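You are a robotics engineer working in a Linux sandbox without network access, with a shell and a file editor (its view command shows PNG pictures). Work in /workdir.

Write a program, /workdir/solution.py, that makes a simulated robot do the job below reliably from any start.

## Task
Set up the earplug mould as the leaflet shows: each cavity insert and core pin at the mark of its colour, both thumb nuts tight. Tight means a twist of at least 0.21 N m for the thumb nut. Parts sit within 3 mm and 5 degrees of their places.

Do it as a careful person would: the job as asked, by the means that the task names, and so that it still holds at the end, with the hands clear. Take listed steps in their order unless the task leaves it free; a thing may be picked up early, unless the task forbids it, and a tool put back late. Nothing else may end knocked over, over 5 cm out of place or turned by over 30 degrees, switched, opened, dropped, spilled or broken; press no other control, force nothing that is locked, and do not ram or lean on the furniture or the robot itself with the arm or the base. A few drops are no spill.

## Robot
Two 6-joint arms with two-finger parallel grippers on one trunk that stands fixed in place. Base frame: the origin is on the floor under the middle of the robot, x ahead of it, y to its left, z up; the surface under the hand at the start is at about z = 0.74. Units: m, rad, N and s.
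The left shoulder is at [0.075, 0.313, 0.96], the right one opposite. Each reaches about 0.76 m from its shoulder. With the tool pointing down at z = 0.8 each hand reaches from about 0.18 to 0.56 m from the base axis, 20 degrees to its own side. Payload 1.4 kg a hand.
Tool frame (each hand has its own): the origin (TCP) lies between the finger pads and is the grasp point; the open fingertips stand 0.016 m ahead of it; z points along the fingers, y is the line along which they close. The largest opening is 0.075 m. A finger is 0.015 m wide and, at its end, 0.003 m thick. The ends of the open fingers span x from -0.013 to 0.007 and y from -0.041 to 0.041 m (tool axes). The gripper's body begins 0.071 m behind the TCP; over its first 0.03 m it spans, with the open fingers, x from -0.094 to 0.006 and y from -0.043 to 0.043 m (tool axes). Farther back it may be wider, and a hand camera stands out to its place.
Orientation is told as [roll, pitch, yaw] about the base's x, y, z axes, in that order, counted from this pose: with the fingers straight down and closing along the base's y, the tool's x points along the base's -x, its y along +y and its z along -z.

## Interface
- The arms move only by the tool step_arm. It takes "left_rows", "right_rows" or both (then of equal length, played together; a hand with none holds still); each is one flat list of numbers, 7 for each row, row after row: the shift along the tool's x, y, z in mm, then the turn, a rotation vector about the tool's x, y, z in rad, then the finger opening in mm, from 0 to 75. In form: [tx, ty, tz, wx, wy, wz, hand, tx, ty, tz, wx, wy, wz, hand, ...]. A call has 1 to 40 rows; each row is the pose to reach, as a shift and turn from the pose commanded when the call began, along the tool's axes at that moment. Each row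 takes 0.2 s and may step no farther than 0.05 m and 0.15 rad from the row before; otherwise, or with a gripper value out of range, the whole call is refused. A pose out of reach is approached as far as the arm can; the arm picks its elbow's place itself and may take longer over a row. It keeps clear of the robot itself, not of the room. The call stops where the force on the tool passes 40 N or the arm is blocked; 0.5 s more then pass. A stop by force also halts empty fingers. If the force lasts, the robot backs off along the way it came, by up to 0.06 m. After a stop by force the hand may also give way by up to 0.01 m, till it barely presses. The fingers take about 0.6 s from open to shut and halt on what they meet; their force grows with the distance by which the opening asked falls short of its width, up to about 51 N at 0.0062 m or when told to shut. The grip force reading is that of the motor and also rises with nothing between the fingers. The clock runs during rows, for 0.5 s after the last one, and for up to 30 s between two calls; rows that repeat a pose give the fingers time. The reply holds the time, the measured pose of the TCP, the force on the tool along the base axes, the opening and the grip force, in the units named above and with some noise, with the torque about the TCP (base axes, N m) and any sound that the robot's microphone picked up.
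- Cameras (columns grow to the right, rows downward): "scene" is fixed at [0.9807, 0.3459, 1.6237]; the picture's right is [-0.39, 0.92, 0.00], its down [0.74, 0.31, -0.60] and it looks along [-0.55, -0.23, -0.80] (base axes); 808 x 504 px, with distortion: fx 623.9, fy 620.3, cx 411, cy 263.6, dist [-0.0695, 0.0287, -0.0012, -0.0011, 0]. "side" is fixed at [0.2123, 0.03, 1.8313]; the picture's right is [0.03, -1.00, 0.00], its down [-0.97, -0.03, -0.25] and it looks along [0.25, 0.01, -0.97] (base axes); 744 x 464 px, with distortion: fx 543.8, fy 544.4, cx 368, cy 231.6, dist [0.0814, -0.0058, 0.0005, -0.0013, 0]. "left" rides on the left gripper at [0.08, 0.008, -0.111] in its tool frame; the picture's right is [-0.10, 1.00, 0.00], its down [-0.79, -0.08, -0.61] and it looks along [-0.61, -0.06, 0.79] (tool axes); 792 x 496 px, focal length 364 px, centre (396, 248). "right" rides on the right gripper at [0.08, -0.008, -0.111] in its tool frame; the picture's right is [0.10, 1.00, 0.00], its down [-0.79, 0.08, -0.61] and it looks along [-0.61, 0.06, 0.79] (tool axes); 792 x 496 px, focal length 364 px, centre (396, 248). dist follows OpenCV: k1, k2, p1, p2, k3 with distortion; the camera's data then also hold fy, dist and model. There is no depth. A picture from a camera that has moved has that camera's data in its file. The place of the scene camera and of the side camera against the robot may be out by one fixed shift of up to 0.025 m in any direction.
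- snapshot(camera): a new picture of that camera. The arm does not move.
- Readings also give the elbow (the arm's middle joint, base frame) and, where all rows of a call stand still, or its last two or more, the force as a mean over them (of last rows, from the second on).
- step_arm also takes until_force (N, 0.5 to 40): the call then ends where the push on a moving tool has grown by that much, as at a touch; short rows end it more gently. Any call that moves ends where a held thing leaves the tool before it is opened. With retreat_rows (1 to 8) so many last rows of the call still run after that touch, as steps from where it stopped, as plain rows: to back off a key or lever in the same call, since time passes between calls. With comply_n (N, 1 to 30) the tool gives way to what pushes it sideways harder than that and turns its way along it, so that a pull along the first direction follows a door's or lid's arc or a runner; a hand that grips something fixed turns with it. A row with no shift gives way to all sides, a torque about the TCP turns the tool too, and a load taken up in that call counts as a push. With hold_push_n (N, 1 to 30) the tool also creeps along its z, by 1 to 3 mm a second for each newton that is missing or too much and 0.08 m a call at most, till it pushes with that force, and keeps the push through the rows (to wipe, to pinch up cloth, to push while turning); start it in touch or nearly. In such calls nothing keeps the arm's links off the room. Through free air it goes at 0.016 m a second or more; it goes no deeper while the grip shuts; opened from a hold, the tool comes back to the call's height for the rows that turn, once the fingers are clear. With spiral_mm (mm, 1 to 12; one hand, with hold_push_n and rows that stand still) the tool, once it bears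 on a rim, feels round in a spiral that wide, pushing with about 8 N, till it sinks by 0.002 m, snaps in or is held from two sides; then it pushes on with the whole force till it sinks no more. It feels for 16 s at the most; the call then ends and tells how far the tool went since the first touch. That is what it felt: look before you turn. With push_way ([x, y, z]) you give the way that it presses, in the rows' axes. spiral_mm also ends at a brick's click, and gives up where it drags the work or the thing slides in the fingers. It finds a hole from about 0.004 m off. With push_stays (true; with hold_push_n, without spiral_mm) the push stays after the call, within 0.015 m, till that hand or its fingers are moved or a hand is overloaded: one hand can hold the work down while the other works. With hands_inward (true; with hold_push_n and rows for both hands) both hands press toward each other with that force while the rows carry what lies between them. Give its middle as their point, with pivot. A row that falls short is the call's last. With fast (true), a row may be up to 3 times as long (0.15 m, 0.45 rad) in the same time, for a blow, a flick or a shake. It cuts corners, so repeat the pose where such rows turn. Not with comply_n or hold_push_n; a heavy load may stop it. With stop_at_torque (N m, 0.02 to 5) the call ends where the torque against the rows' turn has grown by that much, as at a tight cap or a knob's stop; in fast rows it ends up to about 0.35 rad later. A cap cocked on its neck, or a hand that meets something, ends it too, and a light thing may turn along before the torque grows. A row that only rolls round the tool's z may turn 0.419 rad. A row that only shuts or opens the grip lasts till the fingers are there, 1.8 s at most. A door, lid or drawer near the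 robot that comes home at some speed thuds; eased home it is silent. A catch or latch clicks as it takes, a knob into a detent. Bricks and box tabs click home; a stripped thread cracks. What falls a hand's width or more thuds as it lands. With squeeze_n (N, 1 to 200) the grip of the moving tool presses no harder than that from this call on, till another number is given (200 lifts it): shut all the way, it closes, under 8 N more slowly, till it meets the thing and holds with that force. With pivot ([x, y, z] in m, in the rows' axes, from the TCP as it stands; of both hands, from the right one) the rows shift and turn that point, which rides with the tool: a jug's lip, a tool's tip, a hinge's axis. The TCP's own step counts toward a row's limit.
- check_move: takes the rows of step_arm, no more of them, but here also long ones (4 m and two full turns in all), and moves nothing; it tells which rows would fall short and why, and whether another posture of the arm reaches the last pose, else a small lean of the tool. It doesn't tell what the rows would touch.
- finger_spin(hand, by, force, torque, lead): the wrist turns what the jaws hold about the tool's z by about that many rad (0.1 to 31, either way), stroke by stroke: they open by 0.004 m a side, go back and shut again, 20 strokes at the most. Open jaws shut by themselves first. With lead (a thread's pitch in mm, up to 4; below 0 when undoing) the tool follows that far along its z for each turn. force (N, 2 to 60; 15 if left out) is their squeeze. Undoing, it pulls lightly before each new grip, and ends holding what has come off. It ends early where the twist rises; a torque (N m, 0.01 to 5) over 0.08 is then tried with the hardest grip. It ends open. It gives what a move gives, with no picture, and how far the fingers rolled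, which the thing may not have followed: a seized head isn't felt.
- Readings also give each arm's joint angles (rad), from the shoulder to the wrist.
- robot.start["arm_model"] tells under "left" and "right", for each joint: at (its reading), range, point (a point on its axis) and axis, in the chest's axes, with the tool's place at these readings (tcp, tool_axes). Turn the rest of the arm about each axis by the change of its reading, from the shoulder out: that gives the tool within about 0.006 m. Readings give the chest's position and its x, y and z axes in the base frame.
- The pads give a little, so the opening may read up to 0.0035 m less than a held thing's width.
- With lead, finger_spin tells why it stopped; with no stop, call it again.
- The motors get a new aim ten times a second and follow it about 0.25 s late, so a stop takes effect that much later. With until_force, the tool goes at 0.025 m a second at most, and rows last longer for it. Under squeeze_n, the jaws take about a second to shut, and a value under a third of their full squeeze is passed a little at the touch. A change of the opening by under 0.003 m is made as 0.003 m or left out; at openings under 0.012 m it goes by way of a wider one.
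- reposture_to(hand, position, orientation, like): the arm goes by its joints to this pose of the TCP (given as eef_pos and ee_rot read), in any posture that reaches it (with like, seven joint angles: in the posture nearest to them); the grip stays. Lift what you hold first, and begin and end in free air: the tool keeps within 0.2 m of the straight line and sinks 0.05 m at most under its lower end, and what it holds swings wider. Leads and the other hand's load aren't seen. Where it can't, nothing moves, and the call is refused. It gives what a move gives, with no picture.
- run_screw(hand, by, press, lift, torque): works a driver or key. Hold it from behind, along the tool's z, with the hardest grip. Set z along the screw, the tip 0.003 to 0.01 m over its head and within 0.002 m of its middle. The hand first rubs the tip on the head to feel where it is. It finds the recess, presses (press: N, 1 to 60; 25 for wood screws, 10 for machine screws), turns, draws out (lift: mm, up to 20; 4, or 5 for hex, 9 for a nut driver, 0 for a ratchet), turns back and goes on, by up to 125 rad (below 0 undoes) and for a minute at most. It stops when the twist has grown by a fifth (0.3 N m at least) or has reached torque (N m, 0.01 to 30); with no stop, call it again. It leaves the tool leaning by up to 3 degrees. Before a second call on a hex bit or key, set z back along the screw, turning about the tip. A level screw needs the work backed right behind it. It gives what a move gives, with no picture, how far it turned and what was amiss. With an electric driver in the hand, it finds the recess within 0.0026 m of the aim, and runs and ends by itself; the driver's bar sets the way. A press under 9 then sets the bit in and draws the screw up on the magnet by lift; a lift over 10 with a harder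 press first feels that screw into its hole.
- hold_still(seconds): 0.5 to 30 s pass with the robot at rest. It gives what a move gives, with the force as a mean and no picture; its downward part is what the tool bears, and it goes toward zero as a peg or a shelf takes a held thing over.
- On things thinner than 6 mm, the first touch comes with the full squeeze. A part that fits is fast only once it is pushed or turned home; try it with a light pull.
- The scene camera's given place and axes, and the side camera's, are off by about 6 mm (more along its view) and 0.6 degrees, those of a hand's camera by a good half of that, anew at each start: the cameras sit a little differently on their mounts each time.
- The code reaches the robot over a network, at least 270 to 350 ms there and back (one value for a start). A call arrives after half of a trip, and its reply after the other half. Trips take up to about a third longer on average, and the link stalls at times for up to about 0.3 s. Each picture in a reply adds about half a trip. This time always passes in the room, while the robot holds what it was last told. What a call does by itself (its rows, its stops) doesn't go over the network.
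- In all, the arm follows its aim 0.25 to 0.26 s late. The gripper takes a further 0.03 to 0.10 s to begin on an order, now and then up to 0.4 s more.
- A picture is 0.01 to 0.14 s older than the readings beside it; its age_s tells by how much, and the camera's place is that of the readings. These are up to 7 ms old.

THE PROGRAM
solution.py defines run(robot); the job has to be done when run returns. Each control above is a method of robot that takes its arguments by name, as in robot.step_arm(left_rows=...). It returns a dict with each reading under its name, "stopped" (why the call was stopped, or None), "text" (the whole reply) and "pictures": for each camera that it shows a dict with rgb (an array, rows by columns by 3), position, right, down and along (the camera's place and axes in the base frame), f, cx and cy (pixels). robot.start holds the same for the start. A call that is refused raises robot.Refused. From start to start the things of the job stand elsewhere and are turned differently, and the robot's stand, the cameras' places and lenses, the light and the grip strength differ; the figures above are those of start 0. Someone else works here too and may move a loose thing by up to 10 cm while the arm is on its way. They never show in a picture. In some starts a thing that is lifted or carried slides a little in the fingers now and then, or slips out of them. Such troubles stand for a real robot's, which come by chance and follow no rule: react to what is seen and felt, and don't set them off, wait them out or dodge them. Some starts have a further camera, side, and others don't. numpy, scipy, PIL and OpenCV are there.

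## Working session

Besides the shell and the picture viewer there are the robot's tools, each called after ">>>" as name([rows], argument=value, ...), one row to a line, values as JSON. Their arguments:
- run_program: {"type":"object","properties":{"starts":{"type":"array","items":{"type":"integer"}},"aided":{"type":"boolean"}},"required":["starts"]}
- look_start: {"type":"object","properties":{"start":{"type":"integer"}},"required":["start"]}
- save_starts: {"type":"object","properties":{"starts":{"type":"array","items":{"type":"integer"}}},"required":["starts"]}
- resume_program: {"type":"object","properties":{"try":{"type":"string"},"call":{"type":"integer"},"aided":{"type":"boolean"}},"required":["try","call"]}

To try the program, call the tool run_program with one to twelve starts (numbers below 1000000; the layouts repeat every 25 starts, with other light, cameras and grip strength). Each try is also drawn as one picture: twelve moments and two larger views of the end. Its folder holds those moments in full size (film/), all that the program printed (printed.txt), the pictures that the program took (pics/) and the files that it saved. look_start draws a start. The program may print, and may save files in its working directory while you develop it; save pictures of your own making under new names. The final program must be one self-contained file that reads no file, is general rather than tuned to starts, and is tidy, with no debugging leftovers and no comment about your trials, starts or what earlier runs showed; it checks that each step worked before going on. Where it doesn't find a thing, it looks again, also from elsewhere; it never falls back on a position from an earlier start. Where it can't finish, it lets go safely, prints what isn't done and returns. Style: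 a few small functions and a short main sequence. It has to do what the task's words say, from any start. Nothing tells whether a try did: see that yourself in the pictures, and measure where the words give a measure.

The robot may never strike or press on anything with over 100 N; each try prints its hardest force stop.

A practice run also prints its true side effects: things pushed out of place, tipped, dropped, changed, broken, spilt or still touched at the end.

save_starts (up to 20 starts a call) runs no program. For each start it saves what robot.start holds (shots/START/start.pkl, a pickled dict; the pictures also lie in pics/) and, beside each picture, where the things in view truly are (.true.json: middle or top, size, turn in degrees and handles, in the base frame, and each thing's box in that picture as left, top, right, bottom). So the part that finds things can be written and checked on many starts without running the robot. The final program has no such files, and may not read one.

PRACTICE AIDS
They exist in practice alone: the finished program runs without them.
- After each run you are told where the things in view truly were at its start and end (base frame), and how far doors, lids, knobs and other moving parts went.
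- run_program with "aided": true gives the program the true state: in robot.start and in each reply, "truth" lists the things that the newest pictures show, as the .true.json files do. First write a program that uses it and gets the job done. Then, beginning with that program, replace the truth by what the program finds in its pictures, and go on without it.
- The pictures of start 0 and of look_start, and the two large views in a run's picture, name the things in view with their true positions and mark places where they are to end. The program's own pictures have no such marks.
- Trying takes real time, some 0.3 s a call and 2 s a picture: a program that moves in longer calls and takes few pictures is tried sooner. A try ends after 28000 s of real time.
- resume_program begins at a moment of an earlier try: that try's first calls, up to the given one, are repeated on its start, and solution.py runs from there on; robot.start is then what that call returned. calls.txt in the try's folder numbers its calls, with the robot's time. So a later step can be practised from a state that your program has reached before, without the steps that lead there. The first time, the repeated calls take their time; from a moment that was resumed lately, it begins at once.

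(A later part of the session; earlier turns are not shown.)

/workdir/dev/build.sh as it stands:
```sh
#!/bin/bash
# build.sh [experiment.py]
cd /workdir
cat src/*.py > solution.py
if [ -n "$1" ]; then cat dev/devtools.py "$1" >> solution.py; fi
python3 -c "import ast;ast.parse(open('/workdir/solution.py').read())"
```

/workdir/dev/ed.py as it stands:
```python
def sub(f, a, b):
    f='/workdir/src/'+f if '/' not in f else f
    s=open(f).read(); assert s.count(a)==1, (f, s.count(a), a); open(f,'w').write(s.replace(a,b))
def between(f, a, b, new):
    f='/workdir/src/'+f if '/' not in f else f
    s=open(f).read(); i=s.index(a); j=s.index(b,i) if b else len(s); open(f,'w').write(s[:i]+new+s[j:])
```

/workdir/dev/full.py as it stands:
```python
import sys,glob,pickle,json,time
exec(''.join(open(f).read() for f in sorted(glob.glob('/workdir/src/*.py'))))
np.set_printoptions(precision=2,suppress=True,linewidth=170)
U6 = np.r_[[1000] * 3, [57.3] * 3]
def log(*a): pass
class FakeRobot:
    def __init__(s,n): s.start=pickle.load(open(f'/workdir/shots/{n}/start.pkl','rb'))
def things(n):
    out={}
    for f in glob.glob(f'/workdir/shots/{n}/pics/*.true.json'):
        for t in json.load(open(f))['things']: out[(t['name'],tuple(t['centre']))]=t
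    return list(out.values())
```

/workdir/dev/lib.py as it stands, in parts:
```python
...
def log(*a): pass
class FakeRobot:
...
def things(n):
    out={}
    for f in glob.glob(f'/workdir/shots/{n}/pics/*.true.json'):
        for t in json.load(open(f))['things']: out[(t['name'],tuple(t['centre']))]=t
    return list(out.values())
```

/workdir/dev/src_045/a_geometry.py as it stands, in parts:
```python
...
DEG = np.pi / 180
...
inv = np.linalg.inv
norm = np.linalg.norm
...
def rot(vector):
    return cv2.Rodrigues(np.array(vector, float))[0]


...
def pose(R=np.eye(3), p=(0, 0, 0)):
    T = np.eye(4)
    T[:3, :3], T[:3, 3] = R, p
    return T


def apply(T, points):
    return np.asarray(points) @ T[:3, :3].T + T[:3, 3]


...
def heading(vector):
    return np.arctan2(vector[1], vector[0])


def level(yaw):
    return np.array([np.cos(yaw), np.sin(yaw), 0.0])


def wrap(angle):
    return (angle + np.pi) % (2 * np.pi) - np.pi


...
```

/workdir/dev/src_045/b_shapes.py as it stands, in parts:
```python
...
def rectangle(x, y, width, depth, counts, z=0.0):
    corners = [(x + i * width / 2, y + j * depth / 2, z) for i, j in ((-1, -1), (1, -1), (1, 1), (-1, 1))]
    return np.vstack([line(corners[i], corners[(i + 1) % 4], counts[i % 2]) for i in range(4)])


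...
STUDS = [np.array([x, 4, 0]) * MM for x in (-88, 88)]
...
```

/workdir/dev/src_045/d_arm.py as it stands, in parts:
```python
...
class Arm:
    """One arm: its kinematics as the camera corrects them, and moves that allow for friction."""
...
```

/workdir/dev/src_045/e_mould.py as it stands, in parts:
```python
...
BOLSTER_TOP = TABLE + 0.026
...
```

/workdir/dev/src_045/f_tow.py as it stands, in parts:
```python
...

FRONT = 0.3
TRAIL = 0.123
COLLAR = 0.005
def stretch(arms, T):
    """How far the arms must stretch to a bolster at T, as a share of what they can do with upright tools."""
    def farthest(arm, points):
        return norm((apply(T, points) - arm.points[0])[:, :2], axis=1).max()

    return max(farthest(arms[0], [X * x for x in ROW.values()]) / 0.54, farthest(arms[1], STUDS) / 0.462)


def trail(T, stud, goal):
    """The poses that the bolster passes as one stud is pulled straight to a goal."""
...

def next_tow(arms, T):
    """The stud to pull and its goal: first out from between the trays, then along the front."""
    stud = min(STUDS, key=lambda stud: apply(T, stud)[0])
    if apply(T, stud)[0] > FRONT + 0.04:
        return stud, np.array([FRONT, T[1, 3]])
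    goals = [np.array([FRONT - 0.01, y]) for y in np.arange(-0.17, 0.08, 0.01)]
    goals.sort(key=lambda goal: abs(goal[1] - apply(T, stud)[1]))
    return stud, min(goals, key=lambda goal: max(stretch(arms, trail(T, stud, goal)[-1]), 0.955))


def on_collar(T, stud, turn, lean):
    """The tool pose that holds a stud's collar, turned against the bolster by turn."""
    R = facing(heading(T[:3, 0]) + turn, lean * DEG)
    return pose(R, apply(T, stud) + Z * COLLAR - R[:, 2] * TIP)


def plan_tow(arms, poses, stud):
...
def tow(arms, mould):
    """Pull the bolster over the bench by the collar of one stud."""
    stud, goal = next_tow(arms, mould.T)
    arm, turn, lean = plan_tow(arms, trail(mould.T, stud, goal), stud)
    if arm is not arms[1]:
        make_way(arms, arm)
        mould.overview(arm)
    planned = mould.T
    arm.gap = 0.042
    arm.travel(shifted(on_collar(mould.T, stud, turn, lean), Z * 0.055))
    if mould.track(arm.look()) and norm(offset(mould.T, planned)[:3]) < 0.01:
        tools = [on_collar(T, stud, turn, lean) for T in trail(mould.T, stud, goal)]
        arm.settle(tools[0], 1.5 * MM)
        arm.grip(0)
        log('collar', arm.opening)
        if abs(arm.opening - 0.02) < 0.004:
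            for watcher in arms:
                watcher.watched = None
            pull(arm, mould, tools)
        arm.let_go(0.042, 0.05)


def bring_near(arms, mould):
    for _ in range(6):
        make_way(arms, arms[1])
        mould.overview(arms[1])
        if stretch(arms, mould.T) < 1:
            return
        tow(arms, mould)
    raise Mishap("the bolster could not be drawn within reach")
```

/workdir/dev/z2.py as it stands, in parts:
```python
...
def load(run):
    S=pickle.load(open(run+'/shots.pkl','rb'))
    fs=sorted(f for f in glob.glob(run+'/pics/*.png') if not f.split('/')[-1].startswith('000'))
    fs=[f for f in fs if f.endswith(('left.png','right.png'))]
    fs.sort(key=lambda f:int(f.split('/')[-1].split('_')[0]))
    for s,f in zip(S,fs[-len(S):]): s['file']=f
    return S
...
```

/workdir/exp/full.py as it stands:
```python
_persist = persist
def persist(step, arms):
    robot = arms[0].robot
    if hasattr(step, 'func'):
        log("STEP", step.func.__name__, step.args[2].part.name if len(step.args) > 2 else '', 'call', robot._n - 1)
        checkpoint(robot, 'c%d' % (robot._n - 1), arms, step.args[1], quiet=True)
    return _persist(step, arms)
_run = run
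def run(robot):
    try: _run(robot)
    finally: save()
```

>>> run_program(starts=[36,39,40,41,42,43])

```text
start 36: the program ran to its end; ended at 1915 s after 970 calls; force stops 0; side effects: none; picture: runs/045_start36/film.png
truly, at the start (base frame, m): mould bolster middle [0.56, 0.091, 0.773], turned -174.0 degrees; cavity insert middle [0.453, 0.268, 0.758], turned -91.0 degrees; core pin middle [0.572, 0.25, 0.764], turned -91.0 degrees; cavity insert middle [0.455, 0.364, 0.758], turned -91.0 degrees; core pin middle [0.527, 0.251, 0.764], turned -91.0 degrees; cavity insert middle [0.452, 0.221, 0.758], turned -91.0 degrees; core pin middle [0.574, 0.33, 0.764], turned -91.0 degrees; cavity insert middle [0.454, 0.316, 0.758], turned -91.0 degrees; core pin middle [0.529, 0.331, 0.764], turned -91.0 degrees; mould lid plate middle [0.55, -0.217, 0.761], turned -94.0 degrees; filling nozzle middle [0.45, -0.21, 0.76], turned -94.0 degrees; thumb nut middle [0.454, -0.15, 0.752], turned -94.0 degrees; thumb nut middle [0.421, -0.255, 0.752], turned -155.0 degrees; plate tray middle [0.5, -0.213, 0.748], turned -94.0 degrees; insert tray middle [0.508, 0.291, 0.754], turned -91.0 degrees
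truly, at the end (base frame, m): mould bolster middle [0.352, -0.068, 0.773], turned -127.0 degrees; cavity insert middle [0.38, -0.029, 0.768], turned -75.0 degrees; core pin middle [0.38, -0.029, 0.788], turned -163.0 degrees; cavity insert middle [0.361, -0.054, 0.768], turned 172.0 degrees; core pin middle [0.361, -0.055, 0.788], turned -165.0 degrees; cavity insert middle [0.341, -0.081, 0.768], turned -34.0 degrees; core pin middle [0.342, -0.08, 0.788], turned 178.0 degrees; cavity insert middle [0.322, -0.106, 0.768], turned 118.0 degrees; core pin middle [0.322, -0.106, 0.788], turned 175.0 degrees; mould lid plate middle [0.356, -0.071, 0.787], turned -127.0 degrees; filling nozzle middle [0.37, -0.081, 0.798], turned -142.0 degrees; thumb nut middle [0.408, 0.0, 0.8], turned -50.0 degrees; thumb nut middle [0.303, -0.141, 0.8], turned -161.0 degrees; insert tray middle [0.508, 0.291, 0.754], turned -91.0 degrees; plate tray middle [0.5, -0.213, 0.748], turned -94.0 degrees
trouble: the left arm stopped in row 6 (left hand): the held thing left the tool; the commanded pose is now the measured one
thumb nut tight: the wrist reads 0.55 N m
trouble: the right arm stopped in row 7 (right hand): the held thing left the tool; the commanded pose is now the measured one
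thumb nut tight: the wrist reads 0.49 N m
the mould is set up

start 39: the program ran to its end; ended at 1750 s after 893 calls; force stops 0; side effects: none; picture: runs/045_start39/film.png
truly, at the start (base frame, m): mould bolster middle [0.556, 0.039, 0.773], turned 168.0 degrees; cavity insert middle [0.449, 0.288, 0.758], turned -90.0 degrees; core pin middle [0.569, 0.272, 0.764], turned -90.0 degrees; cavity insert middle [0.45, 0.384, 0.758], turned -90.0 degrees; core pin middle [0.524, 0.272, 0.764], turned -90.0 degrees; cavity insert middle [0.449, 0.24, 0.758], turned -90.0 degrees; core pin middle [0.57, 0.352, 0.764], turned -90.0 degrees; cavity insert middle [0.45, 0.336, 0.758], turned -90.0 degrees; core pin middle [0.525, 0.352, 0.764], turned -90.0 degrees; mould lid plate middle [0.567, -0.151, 0.761], turned -89.0 degrees; filling nozzle middle [0.467, -0.153, 0.76], turned -89.0 degrees; thumb nut middle [0.465, -0.093, 0.752], turned -89.0 degrees; thumb nut middle [0.383, -0.296, 0.748], turned -172.0 degrees; insert tray middle [0.504, 0.312, 0.754], turned -90.0 degrees; plate tray middle [0.517, -0.152, 0.748], turned -89.0 degrees
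truly, at the end (base frame, m): mould bolster middle [0.33, -0.088, 0.773], turned -135.0 degrees; cavity insert middle [0.363, -0.053, 0.768], turned -168.0 degrees; core pin middle [0.364, -0.053, 0.788], turned -66.0 degrees; cavity insert middle [0.341, -0.075, 0.768], turned -68.0 degrees; core pin middle [0.341, -0.076, 0.788], turned -131.0 degrees; cavity insert middle [0.317, -0.098, 0.768], turned -49.0 degrees; core pin middle [0.318, -0.098, 0.788], turned 175.0 degrees; cavity insert middle [0.295, -0.121, 0.768], turned 111.0 degrees; core pin middle [0.295, -0.12, 0.788], turned 161.0 degrees; mould lid plate middle [0.333, -0.091, 0.787], turned -135.0 degrees; filling nozzle middle [0.345, -0.102, 0.798], turned -136.0 degrees; thumb nut middle [0.271, -0.153, 0.8], turned -137.0 degrees; thumb nut middle [0.395, -0.029, 0.8], turned -109.0 degrees; insert tray middle [0.505, 0.312, 0.754], turned -90.0 degrees; plate tray middle [0.522, -0.164, 0.748], turned -84.0 degrees
thumb nut tight: the wrist reads 0.45 N m
thumb nut tight: the wrist reads 0.44 N m
the mould is set up

start 40: the program ran to its end; ended at 1743 s after 883 calls; force stops 0; side effects: none; picture: runs/045_start40/film.png
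truly, at the start (base frame, m): mould bolster middle [0.545, 0.064, 0.773], turned 32.0 degrees; cavity insert middle [0.445, 0.251, 0.758], turned -89.0 degrees; core pin middle [0.566, 0.237, 0.764], turned -89.0 degrees; cavity insert middle [0.443, 0.347, 0.758], turned -89.0 degrees; core pin middle [0.521, 0.236, 0.764], turned -89.0 degrees; cavity insert middle [0.447, 0.203, 0.758], turned -89.0 degrees; core pin middle [0.564, 0.317, 0.764], turned -89.0 degrees; cavity insert middle [0.444, 0.299, 0.758], turned -89.0 degrees; core pin middle [0.519, 0.316, 0.764], turned -89.0 degrees; mould lid plate middle [0.57, -0.215, 0.761], turned -90.0 degrees; filling nozzle middle [0.47, -0.215, 0.76], turned -90.0 degrees; thumb nut middle [0.47, -0.155, 0.752], turned -90.0 degrees; thumb nut middle [0.475, -0.294, 0.752], turned 29.0 degrees; plate tray middle [0.52, -0.215, 0.748], turned -90.0 degrees; insert tray middle [0.5, 0.276, 0.754], turned -89.0 degrees
truly, at the end (base frame, m): mould bolster middle [0.343, -0.044, 0.773], turned 62.0 degrees; cavity insert middle [0.323, -0.088, 0.768], turned -107.0 degrees; core pin middle [0.323, -0.088, 0.788], turned -108.0 degrees; cavity insert middle [0.337, -0.059, 0.768], turned 121.0 degrees; core pin middle [0.337, -0.06, 0.788], turned -104.0 degrees; cavity insert middle [0.352, -0.031, 0.768], turned -24.0 degrees; core pin middle [0.352, -0.032, 0.788], turned -120.0 degrees; cavity insert middle [0.367, -0.003, 0.768], turned -43.0 degrees; core pin middle [0.367, -0.003, 0.788], turned -116.0 degrees; mould lid plate middle [0.339, -0.043, 0.787], turned 62.0 degrees; filling nozzle middle [0.324, -0.035, 0.798], turned -136.0 degrees; thumb nut middle [0.38, 0.036, 0.8], turned -125.0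 degrees; thumb nut middle [0.298, -0.12, 0.8], turned -11.0 degrees; insert tray middle [0.5, 0.276, 0.754], turned -89.0 degrees; plate tray middle [0.52, -0.215, 0.748], turned -90.0 degrees
thumb nut tight: the wrist reads 0.45 N m
thumb nut tight: the wrist reads 0.48 N m
the mould is set up

start 41: the program ran to its end; ended at 1944 s after 962 calls; force stops 0; side effects: none; picture: runs/045_start41/film.png
truly, at the start (base frame, m): mould bolster middle [0.547, 0.083, 0.773], turned -60.0 degrees; cavity insert middle [0.449, 0.312, 0.758], turned -93.0 degrees; core pin middle [0.567, 0.289, 0.764], turned -93.0 degrees; cavity insert middle [0.454, 0.407, 0.758], turned -93.0 degrees; core pin middle [0.523, 0.291, 0.764], turned -93.0 degrees; cavity insert middle [0.446, 0.264, 0.758], turned -93.0 degrees; core pin middle [0.572, 0.369, 0.764], turned -93.0 degrees; cavity insert middle [0.451, 0.359, 0.758], turned -93.0 degrees; core pin middle [0.527, 0.371, 0.764], turned -93.0 degrees; mould lid plate middle [0.57, -0.165, 0.761], turned -90.0 degrees; filling nozzle middle [0.47, -0.165, 0.76], turned -90.0 degrees; thumb nut middle [0.47, -0.105, 0.752], turned -90.0 degrees; thumb nut middle [0.451, -0.322, 0.748], turned -14.0 degrees; plate tray middle [0.52, -0.165, 0.748], turned -90.0 degrees; insert tray middle [0.505, 0.332, 0.754], turned -93.0 degrees
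truly, at the end (base frame, m): mould bolster middle [0.352, -0.07, 0.773], turned 53.0 degrees; cavity insert middle [0.325, -0.11, 0.768], turned -94.0 degrees; core pin middle [0.324, -0.11, 0.788], turned -122.0 degrees; cavity insert middle [0.344, -0.085, 0.768], turned -147.0 degrees; core pin middle [0.344, -0.085, 0.788], turned -127.0 degrees; cavity insert middle [0.364, -0.058, 0.768], turned -49.0 degrees; core pin middle [0.363, -0.059, 0.788], turned 139.0 degrees; cavity insert middle [0.383, -0.033, 0.768], turned 130.0 degrees; core pin middle [0.383, -0.034, 0.788], turned -138.0 degrees; mould lid plate middle [0.349, -0.068, 0.787], turned 53.0 degrees; filling nozzle middle [0.336, -0.058, 0.798], turned -136.0 degrees; thumb nut middle [0.402, 0.002, 0.8], turned 120.0 degrees; thumb nut middle [0.296, -0.138, 0.8], turned -51.0 degrees; insert tray middle [0.505, 0.333, 0.754], turned -93.0 degrees; plate tray middle [0.52, -0.165, 0.748], turned -90.0 degrees
trouble: the left arm stopped in row 6 (left hand): the held thing left the tool; the commanded pose is now the measured one
trouble: the blue insert is not between the fingers
trouble: the blue insert is not between the fingers
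thumb nut tight: the wrist reads 0.50 N m
thumb nut tight: the wrist reads 0.48 N m
the mould is set up

start 42: the program ran to its end; ended at 1759 s after 894 calls; force stops 0; side effects: none; picture: runs/045_start42/film.png
truly, at the start (base frame, m): mould bolster middle [0.526, 0.044, 0.773], turned 144.0 degrees; cavity insert middle [0.465, 0.261, 0.758], turned -90.0 degrees; core pin middle [0.585, 0.245, 0.764], turned -90.0 degrees; cavity insert middle [0.465, 0.357, 0.758], turned -90.0 degrees; core pin middle [0.54, 0.245, 0.764], turned -90.0 degrees; cavity insert middle [0.465, 0.213, 0.758], turned -90.0 degrees; core pin middle [0.585, 0.325, 0.764], turned -90.0 degrees; cavity insert middle [0.465, 0.309, 0.758], turned -90.0 degrees; core pin middle [0.54, 0.325, 0.764], turned -90.0 degrees; mould lid plate middle [0.52, -0.185, 0.761], turned -86.0 degrees; filling nozzle middle [0.42, -0.191, 0.76], turned -86.0 degrees; thumb nut middle [0.416, -0.131, 0.752], turned -86.0 degrees; thumb nut middle [0.424, -0.311, 0.75], turned 70.0 degrees; plate tray middle [0.47, -0.188, 0.748], turned -87.0 degrees; insert tray middle [0.52, 0.285, 0.754], turned -90.0 degrees
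truly, at the end (base frame, m): mould bolster middle [0.36, -0.083, 0.773], turned -134.0 degrees; cavity insert middle [0.392, -0.047, 0.768], turned -131.0 degrees; core pin middle [0.393, -0.047, 0.788], turned -81.0 degrees; cavity insert middle [0.37, -0.07, 0.768], turned -70.0 degrees; core pin middle [0.371, -0.071, 0.788], turned -153.0 degrees; cavity insert middle [0.348, -0.093, 0.768], turned -172.0 degrees; core pin middle [0.348, -0.093, 0.788], turned -88.0 degrees; cavity insert middle [0.326, -0.117, 0.768], turned 110.0 degrees; core pin middle [0.326, -0.117, 0.788], turned 178.0 degrees; mould lid plate middle [0.364, -0.086, 0.787], turned -134.0 degrees; filling nozzle middle [0.376, -0.097, 0.798], turned -123.0 degrees; thumb nut middle [0.424, -0.022, 0.8], turned -31.0 degrees; thumb nut middle [0.302, -0.149, 0.8], turned 52.0 degrees; insert tray middle [0.52, 0.285, 0.754], turned -90.0 degrees; plate tray middle [0.49, -0.217, 0.748], turned -76.0 degrees
thumb nut tight: the wrist reads 0.47 N m
thumb nut tight: the wrist reads 0.45 N m
the mould is set up

start 43: the program ran to its end; ended at 1810 s after 901 calls; force stops 0; side effects: none; picture: runs/045_start43/film.png
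truly, at the start (base frame, m): mould bolster middle [0.506, 0.028, 0.773], turned -179.0 degrees; cavity insert middle [0.457, 0.251, 0.758], turned -94.0 degrees; core pin middle [0.576, 0.227, 0.764], turned -94.0 degrees; cavity insert middle [0.464, 0.347, 0.758], turned -94.0 degrees; core pin middle [0.531, 0.23, 0.764], turned -94.0 degrees; cavity insert middle [0.454, 0.203, 0.758], turned -94.0 degrees; core pin middle [0.581, 0.307, 0.764], turned -94.0 degrees; cavity insert middle [0.46, 0.299, 0.758], turned -94.0 degrees; core pin middle [0.536, 0.31, 0.764], turned -94.0 degrees; mould lid plate middle [0.532, -0.19, 0.761], turned -90.0 degrees; filling nozzle middle [0.432, -0.19, 0.76], turned -90.0 degrees; thumb nut middle [0.432, -0.13, 0.752], turned -90.0 degrees; thumb nut middle [0.485, -0.369, 0.748], turned -22.0 degrees; plate tray middle [0.482, -0.19, 0.748], turned -90.0 degrees; insert tray middle [0.514, 0.271, 0.754], turned -94.0 degrees
truly, at the end (base frame, m): mould bolster middle [0.339, -0.09, 0.773], turned -135.0 degrees; cavity insert middle [0.371, -0.055, 0.768], turned -106.0 degrees; core pin middle [0.372, -0.056, 0.788], turned -114.0 degrees; cavity insert middle [0.349, -0.078, 0.768], turned -55.0 degrees; core pin middle [0.349, -0.078, 0.788], turned -166.0 degrees; cavity insert middle [0.326, -0.1, 0.768], turned -37.0 degrees; core pin middle [0.326, -0.101, 0.788], turned 167.0 degrees; cavity insert middle [0.303, -0.123, 0.768], turned -55.0 degrees; core pin middle [0.304, -0.123, 0.788], turned 173.0 degrees; mould lid plate middle [0.342, -0.093, 0.787], turned -135.0 degrees; filling nozzle middle [0.354, -0.105, 0.798], turned -168.0 degrees; thumb nut middle [0.404, -0.031, 0.8], turned -144.0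 degrees; thumb nut middle [0.279, -0.155, 0.8], turned -34.0 degrees; insert tray middle [0.514, 0.272, 0.754], turned -94.0 degrees; plate tray middle [0.491, -0.206, 0.748], turned -85.0 degrees
thumb nut tight: the wrist reads 0.54 N m
thumb nut tight: the wrist reads 0.45 N m
the mould is set up
```

```bash
cd /workdir && cat dev/towsim.py; python3 - <<'EOF'
__name__='x'
exec(open('/workdir/dev/lib.py').read())
for t in things(17):
    if 'tray' in t['name'] or 'bolster' in t['name'] or 'lid' in t['name']: print({k:v for k,v in t.items() if k!='box'})
EOF
for s in 36 39 42; do echo == $s; awk '/STEP bring_near/{f=1} /STEP fit_part/{f=0} f' runs/045_start$s/log.txt | grep "tow\|STOP\|collar" | cut -c1-200 | sed 's/stopped in//; s/; the commanded pose is now the measured one//; s/ \+/ /g; s/\[[0-9]*\] tow//; s/\(\.[0-9]\)[0-9]*/\1/g' | tr '\n' '|' ; echo; done
```

```text
exec(open('/workdir/dev/lib.py').read())
def rect(T,w,d): return apply(T,rectangle(0,0,w,d,(30,30))[:,:3])
for i in range(25):
    r=FakeRobot(i); arms=[Arm(r,'left'),Arm(r,'right')]
    th={t['name']:t for t in things(i)}; nuts=np.array([t['centre'] for t in things(i) if 'nut' in t['name']])
    P=lambda t:pose(rot(t['yaw']*DEG*Z),[*t['centre'][:2],BOLSTER_TOP])
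    T=T0=P(th['mould bolster']);trays=[P(th[n]) for n in('insert tray','plate tray') if n in th]
    out=[];t0=time.time()
    for k in range(4):
        if stretch(arms,T)<1: break
        stud,goal=next_tow(arms,T);ps=trail(T,stud,goal);clear=1
        try: arm,yaw,lean=plan_tow(arms,ps,stud)
        except Mishap: out.append('STUCK');break
        for B in ps:
            for tr in trays: clear=min(clear,(np.abs(apply(inv(tr),rect(B,210,68))[:,:2]).max(axis=1)-.11).min())
            clear=min(clear,norm(rect(B,210,68)[:,None,:2]-nuts[:,:2],axis=2).min()-.014)
        T=B;out.append('%s y %d lean %d clear %d'%(arm.side[0],goal[1]*1000,lean,clear*1000))
    print(i,T0[:2,3],round(heading(T0[:3,0])/DEG),out,T[:2,3],round(heading(T[:3,0])/DEG),round(stretch(arms,T),2))
{'name': 'mould bolster', 'centre': [0.526, 0.044, 0.773], 'size': [0.21, 0.068, 0.066], 'yaw': 144.0, 'tilt': 0, 'foot_top_z': [0.74, 0.806]}
{'name': 'mould lid plate', 'centre': [0.52, -0.185, 0.761], 'size': [0.2, 0.056, 0.01], 'yaw': -86.0, 'tilt': 0, 'foot_top_z': [0.756, 0.766]}
{'name': 'plate tray', 'centre': [0.47, -0.188, 0.748], 'size': [0.22, 0.22, 0.016], 'yaw': -87.0, 'tilt': 0, 'foot_top_z': [0.74, 0.756]}
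{'name': 'insert tray', 'centre': [0.52, 0.285, 0.754], 'size': [0.22, 0.22, 0.028], 'yaw': -90.0, 'tilt': 0, 'foot_top_z': [0.74, 0.768]}
== 36
[16] collar 0.0| [-9.2 0.2 0. ] [-24.9 1.1 -0. ] -2.9| [-11.6 0.7 0. ] [-18.1 3.5 -0. ] -3.1| [-14.0 0.9 0. ] [-18.7 1.7 -0. ] -3.4| [-15.4 1. 0. ] [-10.5 0.5 -0. ] -3.7| [-16.0 0.8 0. ] [-4.9 -1.3 -0. ] -4.5| [-16.3 0.6 0. ] [-1.9 -1.7 -0. ] -4.6|[18] collar 0.0| [-0.0 -5.7 0. ] [-0.3 1.5 -0. ] -2.6| [-0.6 -6.5 0. ] [-4.3 -5.6 -0. ] -2.6| [-1.5 -9.1 0. ] [ -7.2 -19.8 -0. ] -2.6| [ -2.6 -11.3 0. ] [ -7.8 -16.9 -0. ] -2.2| [ -3.4 -12.9 0. ] [ -6.1 -12.8 -0. ] -2.0| [ -3.6 -13.8 0. ] [-2.0 -6.6 -0. ] -2.0| [ -3.6 -14.3 0. ] [ 0.3 -3.6 -0. ] -2.1| [ -3.4 -13.8 0. ] [ 1.6 3.6 -0. ] -2.7|
== 39
[16] collar 0.0| [-9.2 -0.9 0. ] [-25.1 -1.7 -0. ] -4.5| [-13.1 -0.9 0. ] [-30.0 0.0 -0. ] -4.7| [-15.8 -0.8 0. ] [-20.9 0.1 -0. ] -6.0| [-17.1 -0.7 0. ] [-9.7 1.2 -0. ] -7.0| [-17.7 -0.6 0. ] [-4.9 0.7 -0. ] -7.2| [-18.0 -0.6 0. ] [-1.9 -0.4 -0. ] -7.1|[18] collar 0.0| [-1.0 -5.6 0. ] [-1.0 2.3 -0. ] -1.5| [-1.8 -6.1 0. ] [-6.0 -4.0 -0. ] -1.4| [-3.2 -7.7 0. ] [-10.4 -12.6 -0. ] -1.0| [-4.5 -9.2 0. ] [ -9.7 -11.0 -0. ] -1.0| [ -5.4 -10.1 0. ] [-7.3 -7.2 -0. ] -1.2| [ -5.7 -10.8 0. ] [-2.0 -5.3 -0. ] -1.6| [ -5.4 -11.0 0. ] [ 1.7 -1.8 -0. ] -1.2|
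== 42
[18] collar 0.0| [-7.7 -1.8 0. ] [-16.3 2.8 -0. ] -3.3| [-11. -1.3 0. ] [-25.2 3.5 -0. ] -3.0| [-13.5 -1.0 0. ] [-19.6 2.0 -0. ] -3.5| [-14.8 -1.1 0. ] [-9.6 -0.2 -0. ] -4.0| [-15.9 -1.3 0. ] [-8.6 -1.3 -0. ] -4.1|[20] collar 0.0| [-0.5 -6.7 0. ] [ 1.5 -5.6 -0. ] -4.1| [-0.3 -6.9 0. ] [ 1.4 -1.5 -0. ] -3.9| [-0.9 -6.8 0. ] [-4.7 0.3 -0. ] -3.8| [-2.1 -8.5 0. ] [ -9.4 -12.6 -0. ] -3.7| [ -3.4 -10.6 0. ] [ -9.7 -16.8 -0. ] -3.5| [ -4.4 -12.4 0. ] [ -8.3 -13.3 -0. ] -4.0| [ -5.1 -13.5 0. ] [-5.0 -8.7 -0. ] -3.1|
```

```bash
cd /workdir && cat > dev/towsim2.py <<'EOF'
exec(open('/workdir/dev/lib.py').read())
def rect(T,w,d): return apply(T,rectangle(0,0,w,d,(30,30))[:,:3])
old=next_tow
def new(arms,T,F=0.29,SW=35,DY=0.0,X3=0.04):
    near, far = sorted(STUDS, key=lambda stud: apply(T, stud)[0])
    a, b = apply(T, near), apply(T, far)
    if a[0] > F + 0.04:
        return near, np.array([F, T[1, 3]])
    if abs(heading(b-a)) < (SW-6)*DEG:
        goals=[np.array([F-0.01, a[1]-d]) for d in np.arange(0.02,0.2,0.01)]
        for g in goals:
            E=trail(T,near,g)[-1]
            if stretch(arms,E)<0.96 or heading(apply(E,far)-apply(E,near))>SW*DEG: return near,g
    if b[0] > F + 0.09:
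        return far, np.array([F+X3, b[1]+DY])
    stud=min(STUDS,key=lambda s: apply(T,s)[1])
    goals = [np.array([F, y]) for y in np.arange(-0.17, 0.08, 0.01)]
    goals.sort(key=lambda goal: abs(goal[1] - apply(T, stud)[1]))
    return stud, min(goals, key=lambda goal: max(stretch(arms, trail(T, stud, goal)[-1]), 0.955))
L=[]
for i in range(25):
    r=FakeRobot(i); arms=[Arm(r,'left'),Arm(r,'right')]
    th={t['name']:t for t in things(i)}
    P=lambda t:pose(rot(t['yaw']*DEG*Z),[*t['centre'][:2],BOLSTER_TOP])
    L.append((arms,P(th['mould bolster']),[P(th[n]) for n in('insert tray','plate tray') if n in th]))
def sim(f,plan=False):
    res=[]
    for arms,T,trays in L:
        clear=[1,1];minx=1;n=0;out=[]
        for k in range(6):
            if stretch(arms,T)<1: break
            stud,goal=f(arms,T);ps=trail(T,stud,goal);n+=1
            if plan:
                try: arm,yaw,lean=plan_tow(arms,ps,stud); out.append(arm.side[0]+str(lean))
                except Mishap: out.append('STUCK')
            for B in ps:
                for j,tr in enumerate(trays): clear[j]=min(clear[j],(np.abs(apply(inv(tr),rect(B,210,68))[:,:2]).max(axis=1)-.11).min())
                minx=min(minx,rect(B,210,68)[:,0].min())
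            T=B
        res.append((clear[0]*1000,clear[1]*1000,minx*1000,n,stretch(arms,T)))
        if plan: print(out,T[:2,3],round(heading(T[:3,0])/DEG),np.round(res[-1],2))
    res=np.array(res); print('insert',np.sort(res[:,0])[:4].round(),'plate',np.sort(res[:,1])[:6].round(),'minx',res[:,2].min().round(),'tows',np.bincount(res[:,3].astype(int)),'stretch',res[:,4].max().round(2))
if __name__=='__main__':
    sim(old)
    for F in (0.3,0.285):
        for SW in (28,35,42):
            for DY in (0,-0.02):
                print(F,SW,DY,end=' '); sim(partial(new,F=F,SW=SW,DY=DY))
EOF
python3 dev/towsim2.py
```

```text
insert [12. 17. 19. 21.] plate [ 1.  6. 11. 18. 19. 19.] minx 250.0 tows [ 0  0 25] stretch 0.95
0.3 28 0 insert [12. 19. 19. 21.] plate [11. 22. 23. 25. 25. 26.] minx 217.0 tows [ 0  0  1 16  8] stretch 0.99
0.3 28 -0.02 insert [12. 19. 19. 21.] plate [11. 22. 23. 25. 25. 26.] minx 193.0 tows [ 0  0  1 17  7] stretch 0.98
0.3 35 0 insert [12. 18. 19. 21.] plate [11. 22. 23. 24. 24. 25.] minx 234.0 tows [ 0  0  2 15  8] stretch 0.99
0.3 35 -0.02 insert [12. 18. 19. 21.] plate [11. 22. 23. 24. 25. 25.] minx 216.0 tows [ 0  0  2 16  7] stretch 0.99
0.3 42 0 insert [ 5. 12. 18. 19.] plate [11. 17. 18. 22. 23. 23.] minx 244.0 tows [ 0  0  4 12  9] stretch 1.0
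0.3 42 -0.02 insert [ 6. 12. 18. 19.] plate [11. 18. 19. 22. 23. 23.] minx 231.0 tows [ 0  0  4 13  8] stretch 1.0
0.285 28 0 insert [13. 19. 19. 21.] plate [12. 22. 24. 25. 25. 26.] minx 202.0 tows [ 0  1  1 16  7] stretch 0.99
0.285 28 -0.02 insert [13. 19. 19. 21.] plate [12. 22. 24. 25. 25. 26.] minx 177.0 tows [ 0  1  1 18  5] stretch 0.99
0.285 35 0 insert [13. 19. 19. 21.] plate [12. 22. 24. 25. 25. 26.] minx 219.0 tows [ 0  1  4 13  7] stretch 1.0
0.285 35 -0.02 insert [13. 19. 19. 21.] plate [12. 22. 24. 25. 25. 26.] minx 200.0 tows [ 0  1  4 15  5] stretch 1.0
0.285 42 0 insert [13. 18. 19. 21.] plate [12. 22. 24. 24. 25. 25.] minx 229.0 tows [0 1 9 8 7] stretch 0.99
0.285 42 -0.02 insert [13. 18. 19. 21.] plate [12. 22. 24. 24. 25. 25.] minx 217.0 tows [ 0  1  9 10  5] stretch 0.99
```

```bash
cd /workdir && cat > dev/towfit.py <<'EOF'
__name__='x'
exec(open('/workdir/dev/lib.py').read())
import re
for run in sorted(sum((glob.glob('/workdir/runs/'+a+'*') for a in sys.argv[1:]),[])):
    S=pickle.load(open(run+'/shots.pkl','rb')); Lg=open(run+'/log.txt').read().split('\n')
    cs=[int(re.match(r'\[(\d+)\]',l).group(1)) for l in Lg if '] collar' in l]
    out=[]
    for c in cs:
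        A=S[c]['mould'][0]
        nxt=[int(re.match(r'\[(\d+)\]',l).group(1)) for l in Lg if 'learn' in l]; nxt=min(k for k in nxt if k>c)
        if nxt+1>=len(S): continue
        B=S[nxt+1]['mould'][0]
        stud=min(STUDS,key=lambda s:norm((apply(A,s)-S[c]['T'][:3,3])[:2]))
        best=[]
        for TRAIL in np.arange(0.08,0.22,0.005):
            E=trail(A,stud,apply(B,stud)[:2])[-1]; best.append((abs(wrap(heading(E[:3,0])-heading(B[:3,0]))),TRAIL))
        out.append('%s->%s hd %d->%d trail %.3f'%((apply(A,stud)[:2]*1000).round().astype(int),(apply(B,stud)[:2]*1000).round().astype(int),heading(-A[:3,0]*np.sign(stud[0]))/DEG,heading(-B[:3,0]*np.sign(stud[0]))/DEG,min(best)[1]))
    print(run[-11:],out)
EOF
python3 dev/towfit.py 044 045; ls runs/045_start42/film; python3 - <<'EOF'
import cv2,glob,numpy as np
f=sorted(glob.glob('/workdir/runs/045_start42/film/*'))
ims=[cv2.imread(x) for x in f[:3]]
ims=[cv2.resize((255*(i/255)**0.7).astype(np.uint8)[100:480,100:700],None,fx=0.75,fy=0.75) for i in ims]
cv2.imwrite('/workdir/view/a.png',np.hstack(ims))
EOF
```

```text
044_start26 ['[400 -68]->[329 -13] hd 39->17 trail 0.210', '[329 -13]->[ 289 -155] hd 17->44 trail 0.205']
044_start34 ['[429 -30]->[316  31] hd 47->16 trail 0.205', '[316  31]->[ 291 -138] hd 16->50 trail 0.205']
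044_start35 ['[432  57]->[290  18] hd -27->-4 trail 0.185', '[290  18]->[ 295 -141] hd -4->41 trail 0.180']
00_0s.png
01_67s.png
02_104s.png
03_176s.png
04_271s.png
05_435s.png
06_603s.png
07_833s.png
08_1032s.png
09_1269s.png
10_1482s.png
11_1759s.pngTraceback (most recent call last):
  File "/workdir/dev/towfit.py", line 10, in <module>
    nxt=[int(re.match(r'\[(\d+)\]',l).group(1)) for l in Lg if 'learn' in l]; nxt=min(k for k in nxt if k>c)
                                                                                  ~~~^^^^^^^^^^^^^^^^^^^^^^^
ValueError: min() iterable argument is empty
```

View /workdir/view/a.png

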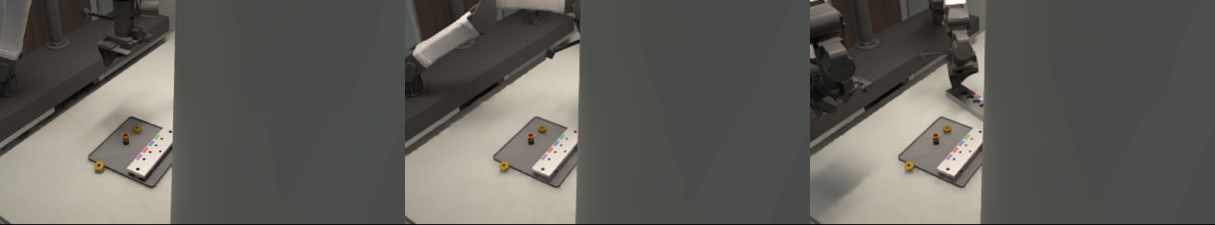

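```bash
cd /workdir && python3 dev/towfit.py 045 044_start37 044_start38; cat > dev/towsim3.py <<'EOF'
__name__='x'
exec(open('/workdir/dev/towsim2.py').read())
TRAIL=0.19
sim(old)
for F in (0.3,0.285,0.27):
    for SW in (15,20,25,30):
        for DY in (0,0.02,0.04):
            print(F,SW,DY,end=' '); sim(partial(new,F=F,SW=SW,DY=DY))
EOF
python3 dev/towsim3.py
```

```text
044_start37 ['[471 -39]->[311  -1] hd 24->3 trail 0.190', '[311  -1]->[ 293 -139] hd 3->41 trail 0.175']
044_start38 ['[437 -33]->[309 -54] hd -15->-3 trail 0.200', '[309 -54]->[303   8] hd -3->-23 trail 0.165', '[311   7]->[306  37] hd -23->-33 trail 0.125']
045_start36 ['[479  85]->[294  82] hd 6->2 trail 0.125', '[294  82]->[ 292 -142] hd 2->53 trail 0.210']
045_start39 ['[470  62]->[324  42] hd -11->-9 trail 0.220', '[324  42]->[ 286 -151] hd -9->45 trail 0.165']
045_start40 ['[464  19]->[306  64] hd 31->9 trail 0.220', '[305  63]->[ 294 -122] hd 9->62 trail 0.140']
045_start41 ['[510 163]->[315  81] hd -60->-6 trail 0.170', '[315  81]->[ 293 -142] hd -6->52 trail 0.175']
045_start42 ['[446 100]->[318  43] hd -35->-14 trail 0.220', '[318  43]->[ 301 -149] hd -14->46 trail 0.155']
045_start43 ['[410  15]->[332  28] hd 1->0 trail 0.220', '[332  28]->[ 286 -157] hd 0->45 trail 0.180']
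insert [ 5. 17. 19. 21.] plate [-26. -20. -16. -13.  -8.  -3.] minx 251.0 tows [ 0  1 24] stretch 0.97
0.3 15 0 insert [ 5. 19. 21. 22.] plate [-2. 17. 19. 22. 25. 26.] minx 146.0 tows [ 0  1  5 14  5] stretch 1.0
0.3 15 0.02 insert [ 5. 19. 21. 22.] plate [-2. 17. 19. 22. 25. 26.] minx 104.0 tows [ 0  1  4 15  5] stretch 1.0
0.3 15 0.04 insert [ 5. 19. 21. 22.] plate [-2. 17. 19. 22. 25. 26.] minx 146.0 tows [ 0  1  3 14  6  1] stretch 1.0
0.3 20 0 insert [ 5. 19. 21. 22.] plate [-2. 12. 17. 17. 21. 22.] minx 157.0 tows [ 0  1  3 15  6] stretch 1.0
0.3 20 0.02 insert [ 5. 19. 21. 22.] plate [-2. 12. 17. 17. 21. 22.] minx 158.0 tows [ 0  1  3 14  7] stretch 0.99
0.3 20 0.04 insert [ 5. 19. 21. 22.] plate [-2. 12. 17. 17. 21. 22.] minx 146.0 tows [ 0  1  2 13  9] stretch 0.99
0.3 25 0 insert [ 5.  6. 19. 21.] plate [-2.  5.  5. 11. 14. 16.] minx 169.0 tows [ 0  1  2 15  7] stretch 1.0
0.3 25 0.02 insert [ 5.  7. 19. 21.] plate [-2.  5.  5. 11. 14. 16.] minx 158.0 tows [ 0  1  2 13  9] stretch 0.99
0.3 25 0.04 insert [ 5. 19. 21. 22.] plate [-2.  5.  5. 11. 14. 16.] minx 146.0 tows [ 0  1  1 14  9] stretch 0.99
0.3 30 0 insert [ 5.  6. 19. 21.] plate [-4. -3. -2. -1.  4.  7.] minx 189.0 tows [ 0  1  3 14  7] stretch 1.0
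0.3 30 0.02 insert [ 5.  7. 19. 21.] plate [-4. -3. -2. -1.  4.  7.] minx 202.0 tows [ 0  1  3 12  9] stretch 1.0
0.3 30 0.04 insert [ 5.  5. 19. 21.] plate [-4. -3. -2. -1.  4.  7.] minx 214.0 tows [ 0  1  3 11 10] stretch 1.0
0.285 15 0 insert [ 6. 19. 21. 22.] plate [ 1. 19. 22. 22. 25. 26.] minx 137.0 tows [ 0  2  5 13  5] stretch 1.0
0.285 15 0.02 insert [ 6. 19. 21. 22.] plate [ 1. 19. 22. 22. 25. 26.] minx 139.0 tows [ 0  2  4 13  6] stretch 1.0
0.285 15 0.04 insert [ 6. 19. 21. 22.] plate [ 1. 19. 22. 22. 25. 26.] minx 112.0 tows [ 0  2  3 13  7] stretch 1.0
0.285 20 0 insert [ 6. 19. 21. 22.] plate [ 1. 15. 19. 21. 22. 23.] minx 138.0 tows [ 0  2  3 16  4] stretch 1.0
0.285 20 0.02 insert [ 6. 19. 21. 22.] plate [ 1. 15. 19. 21. 22. 23.] minx 139.0 tows [ 0  2  3 13  7] stretch 1.0
0.285 20 0.04 insert [ 6. 19. 21. 22.] plate [ 1. 15. 19. 21. 22. 23.] minx 112.0 tows [ 0  2  2 13  8] stretch 1.0
0.285 25 0 insert [ 6. 19. 21. 22.] plate [ 1. 10. 16. 16. 17. 18.] minx 161.0 tows [ 0  2  4 15  4] stretch 1.0
0.285 25 0.02 insert [ 6. 19. 21. 22.] plate [ 1. 10. 16. 16. 17. 18.] minx 173.0 tows [ 0  2  4 12  7] stretch 1.0
0.285 25 0.04 insert [ 6. 19. 21. 22.] plate [ 1. 10. 16. 16. 17. 18.] minx 186.0 tows [ 0  2  4 10  9] stretch 1.0
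0.285 30 0 insert [ 6. 19. 21. 22.] plate [ 1.  6.  7.  8. 10. 14.] minx 174.0 tows [ 0  2  6 14  3] stretch 1.0
0.285 30 0.02 insert [ 6. 19. 21. 22.] plate [ 1.  6.  7.  8. 10. 14.] minx 186.0 tows [ 0  2  6 11  6] stretch 1.0
0.285 30 0.04 insert [ 6. 19. 21. 22.] plate [ 1.  6.  7.  8. 10. 14.] minx 199.0 tows [0 2 6 9 8] stretch 1.0
0.27 15 0 insert [ 7. 19. 21. 22.] plate [ 4. 20. 22. 25. 25. 26.] minx 120.0 tows [ 0  3  7 12  3] stretch 1.0
0.27 15 0.02 insert [ 7. 19. 21. 22.] plate [ 4. 20. 22. 25. 25. 26.] minx 120.0 tows [ 0  3  6 10  6] stretch 1.0
0.27 15 0.04 insert [ 7. 19. 21. 22.] plate [ 4. 20. 22. 25. 25. 26.] minx 116.0 tows [ 0  3  5 10  7] stretch 1.0
0.27 20 0 insert [ 7. 19. 21. 22.] plate [ 4. 20. 21. 22. 25. 26.] minx 129.0 tows [ 0  3  4 16  2] stretch 1.0
0.27 20 0.02 insert [ 7. 19. 21. 22.] plate [ 4. 20. 21. 22. 25. 26.] minx 120.0 tows [ 0  3  4 12  6] stretch 1.0
0.27 20 0.04 insert [ 7. 19. 21. 22.] plate [ 4. 20. 21. 22. 25. 26.] minx 116.0 tows [0 3 4 9 9] stretch 1.0
0.27 25 0 insert [ 7. 19. 21. 22.] plate [ 4. 15. 20. 22. 22. 22.] minx 146.0 tows [ 0  3  5 15  2] stretch 1.0
0.27 25 0.02 insert [ 7. 19. 21. 22.] plate [ 4. 15. 20. 22. 22. 22.] minx 158.0 tows [ 0  3  5 11  6] stretch 1.0
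0.27 25 0.04 insert [ 7. 19. 21. 22.] plate [ 4. 15. 20. 22. 22. 22.] minx 171.0 tows [0 3 5 9 8] stretch 1.0
0.27 30 0 insert [ 7. 19. 21. 22.] plate [ 4. 11. 13. 15. 17. 20.] minx 158.0 tows [ 0  3  9 11  2] stretch 1.0
0.27 30 0.02 insert [ 7. 19. 21. 22.] plate [ 4. 11. 13. 15. 17. 20.] minx 171.0 tows [0 3 9 8 5] stretch 1.0
0.27 30 0.04 insert [ 7. 19. 21. 22.] plate [ 4. 11. 13. 15. 17. 20.] minx 183.0 tows [0 3 9 6 7] stretch 1.0
```

```bash
cd /workdir && python3 - <<'EOF'
exec(open('/workdir/dev/ed.py').read())
sub('f_tow.py','TRAIL = 0.123','TRAIL = 0.18  # the bolster pivots so far behind the stud that is pulled')
between('f_tow.py','def next_tow','def on_collar','''def next_tow(T):
    """The stud to pull and its goal; the bolster is brought out and turned in stages, to keep it off the trays."""
    near, far = sorted(STUDS, key=lambda stud: apply(T, stud)[0])
    front, back = apply(T, near), apply(T, far)
    angle = heading(back - front)
    if front[0] > FRONT + 0.04:
        return near, np.array([FRONT - 0.01, T[1, 3]])
    if abs(angle) < 20 * DEG:
        return near, np.array([FRONT - 0.01, back[1] - 0.09])
    if abs(angle) < 55 * DEG:
        return far, (front + norm(back - front) * level(np.copysign(72 * DEG, angle)))[:2]
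    way = np.sign(ASIDE - T[1, 3])
    return max(STUDS, key=lambda stud: way * apply(T, stud)[1]), np.array([FRONT, ASIDE + way * 0.088])


''')
sub('f_tow.py','FRONT = 0.3\n','FRONT, ASIDE = 0.3, -0.06  # where on the bench both arms get at all of the mould\n')
sub('f_tow.py','next_tow(arms, mould.T)','next_tow(mould.T)')
sub('f_tow.py','for _ in range(6):','for _ in range(8):')
EOF
cat > dev/towsim3.py <<'EOF'
__name__='x'
exec(open('/workdir/dev/towsim2.py').read())
for TRAIL in (0.14,0.21): sim(lambda a,T: next_tow(T))
TRAIL=0.18
sim(lambda a,T: next_tow(T),True)
EOF
python3 dev/towsim3.py
```

```text
insert [11. 13. 14. 19.] plate [ 9. 12. 22. 22. 23. 23.] minx 252.0 tows [ 0  1  2  2 20] stretch 1.0
insert [ 3.  7.  8. 10.] plate [-7. -5.  2.  6. 12. 13.] minx 222.0 tows [ 0  1  2  4 18] stretch 1.0
['l5', 'l5', 'l5', 'r5'] [ 0.304 -0.06 ] -95 [ 30.1   25.43 238.99   4.     0.9 ]
['r5', 'r5', 'l5', 'r5'] [ 0.318 -0.062] 81 [ 26.39  26.22 245.62   4.     0.91]
['l10', 'r5', 'r5'] [ 0.317 -0.026] 69 [ 47.69  26.06 245.42   3.     0.99]
['r5', 'r5', 'l5', 'r5'] [ 0.31  -0.061] -99 [ 34.37  22.36 239.23   4.     0.91]
['l30', 'l5', 'l5', 'r5'] [ 0.305 -0.06 ] -96 [  6.74  43.91 239.18   4.     0.9 ]
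['r5', 'r5', 'r5'] [ 0.317 -0.024] 69 [ 31.72  48.06 245.44   3.     0.99]
['l5', 'r5', 'r5'] [ 0.309 -0.018] -111 [ 34.15  49.24 238.89   3.     1.  ]
['l5'] [ 0.369 -0.056] -23 [ 19.48   2.18 260.31   1.     0.97]
['r5', 'r5', 'r5'] [ 0.317 -0.104] 69 [ 24.25  36.79 245.4    3.     0.94]
['r5', 'l5', 'l5', 'r5'] [ 0.314 -0.061] 84 [ 11.01  32.2  245.64   4.     0.9 ]
['l5', 'l5', 'r5', 'r5'] [ 0.311 -0.061] -100 [ 49.69  24.99 238.85   4.     0.92]
['l5', 'l5', 'l5', 'r5'] [ 0.304 -0.06 ] -95 [ 15.62  61.17 238.91   4.     0.9 ]
['r5', 'r5', 'r5', 'r5'] [ 0.319 -0.062] 80 [ 55.15  29.31 245.46   4.     0.92]
['r5', 'r5'] [ 0.366 -0.104] -153 [ 49.02  58.52 258.45   2.     0.98]
['l5', 'l5', 'l5', 'r5'] [ 0.309 -0.06 ] -98 [ 66.7    9.48 238.9    4.     0.91]
['l10', 'l5', 'l5', 'r5'] [ 0.313 -0.061] 84 [  8.16  61.25 245.47   4.     0.9 ]
['l5', 'l5', 'l5', 'r5'] [ 0.314 -0.061] 83 [ 32.08  31.16 245.33   4.     0.9 ]
['l5', 'l5', 'l5', 'r5'] [ 0.309 -0.06 ] -99 [ 43.55  12.69 238.85   4.     0.91]
['l5', 'l5', 'l5', 'r5'] [ 0.309 -0.06 ] -99 [ 50.94  17.13 238.91   4.     0.91]
['l5', 'l5', 'l5', 'r5'] [ 0.316 -0.061] 82 [110.43  15.72 245.43   4.     0.91]
['r5', 'r5', 'r5', 'r5'] [ 0.312 -0.061] -101 [ 36.68  34.64 238.92   4.     0.92]
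['l5', 'l5', 'l5', 'r5'] [ 0.31 -0.06] 86 [ 12.39  41.82 245.54   4.     0.89]
['l5', 'l5', 'l5', 'r5'] [ 0.308 -0.06 ] -98 [ 24.6   19.11 238.58   4.     0.91]
['l5', 'l5', 'l5', 'r5'] [ 0.31 -0.06] 86 [ 25.33  94.03 245.44   4.     0.89]
['l5', 'l5', 'l5', 'r5'] [ 0.304 -0.06 ] -95 [  33.23 1000.    238.98    4.      0.9 ]
insert [ 7.  8. 11. 12.] plate [ 2.  9. 13. 16. 17. 19.] minx 239.0 tows [ 0  1  1  4 19] stretch 1.0
```

```bash
cd /workdir && dev/build.sh exp/full.py; awk '/STEP fit_part blue insert/{f=1} /STEP fit_part red insert/{f=0} f' runs/045_start41/log.txt | grep "plan\|put down\|near\|gripped\|loose\|STOP\|TROUBLE\|blob\|seated" | cut -c1-150
```

```text
[35]    blob 1073 1.08 [458.25 408.97 745.78   0.     0.     1.  ]
[35]    blob 355 0 False
[35]    blob 120 0 False
[35]   plan blue insert [458.25 408.97 745.78] [0. 0. 1.] clear 9.0 turn 0 slant 10 [ 0.17  0.05 -0.98]
[36]    blob 2850 0.98 [454.25 410.24 744.09   0.     0.     1.  ]
[36]    blob 1183 0.0 [547.36 274.77 747.98  -0.64   0.51   0.58]
[36]    blob 77 0 False
[36]    blob 189 0 False
[37]   near blue insert [453.68 412.57 744.14] [-0.   -0.01  1.  ] 0.85
[38]   near blue insert [454.5  412.68 743.74] [-0.   -0.02  1.  ] 0.85
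[39]   near blue insert [454.49 412.59 743.56] [-0.   -0.02  1.  ] 0.92
[39]   gripped 0.0222
[40] STOP stopped in row 6 (left hand): the held thing left the tool; the commanded pose is now the measured one 0.0 [0.46 0.39 0.87] []
[40] TROUBLE the left arm stopped in row 6 (left hand): the held thing left the tool; the commanded pose is now the measured one
[40] STOP lost its load 0.0 [0.46 0.39 0.87] []
[43]  seated [ 0.23  0.28 10.42] 0.65 0.31
[43]   plan blue insert [345.55 -88.76 767.47] [0.   0.01 1.  ] clear 10.7 turn -50 slant 10 [-0.04 -0.17 -0.98]
[44]   near blue insert [346.51 -89.25 767.3 ] [0.01 0.01 1.  ] 0.41
[44] TROUBLE the blue insert is not between the fingers
[47]  seated [ 0.09  0.34 11.02] 0.59 0.38
[47]   plan blue insert [346.14 -88.88 767.24] [0.   0.01 1.  ] clear 11.3 turn -50 slant 10 [-0.04 -0.17 -0.98]
[48]   near blue insert [347.31 -89.53 766.9 ] [0.   0.01 1.  ] 0.47
[49]   near blue insert [349.9  -88.76 767.89] [0. 0. 1.] 0.53
[50]   near blue insert [350.64 -89.01 767.86] [0. 0. 1.] 0.44
[50] TROUBLE the blue insert is not between the fingers
[53]  seated [ 0.02 -0.02  4.26] 0.54 0.19
[54]    blob 1075 1.07 [460.81 415.93 743.65   0.     0.     1.  ]
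[54]    blob 339 0 False
[54]    blob 114 0 False
[54]   plan blue insert [460.81 415.93 743.65] [0. 0. 1.] clear 11.6 turn -70 slant 10 [ 0.1  -0.14 -0.98]
[55]    blob 2483 1.01 [457.84 416.9  741.41   0.     0.     1.  ]
[55]    blob 542 0.0 [546.91 268.63 752.3   -0.71   0.64   0.29]
[55]    blob 88 0 False
[56]   near blue insert [458.33 416.79 741.51] [0. 0. 1.] 0.9
[57]   near blue insert [458.41 416.98 741.11] [ 0. -0.  1.] 0.8
[58]   near blue insert [458.17 416.79 741.05] [-0. -0.  1.] 0.83
[58]   gripped 0.0226
[66]  seated [ 0.12 -0.19  0.94] 0.8 1.0
```

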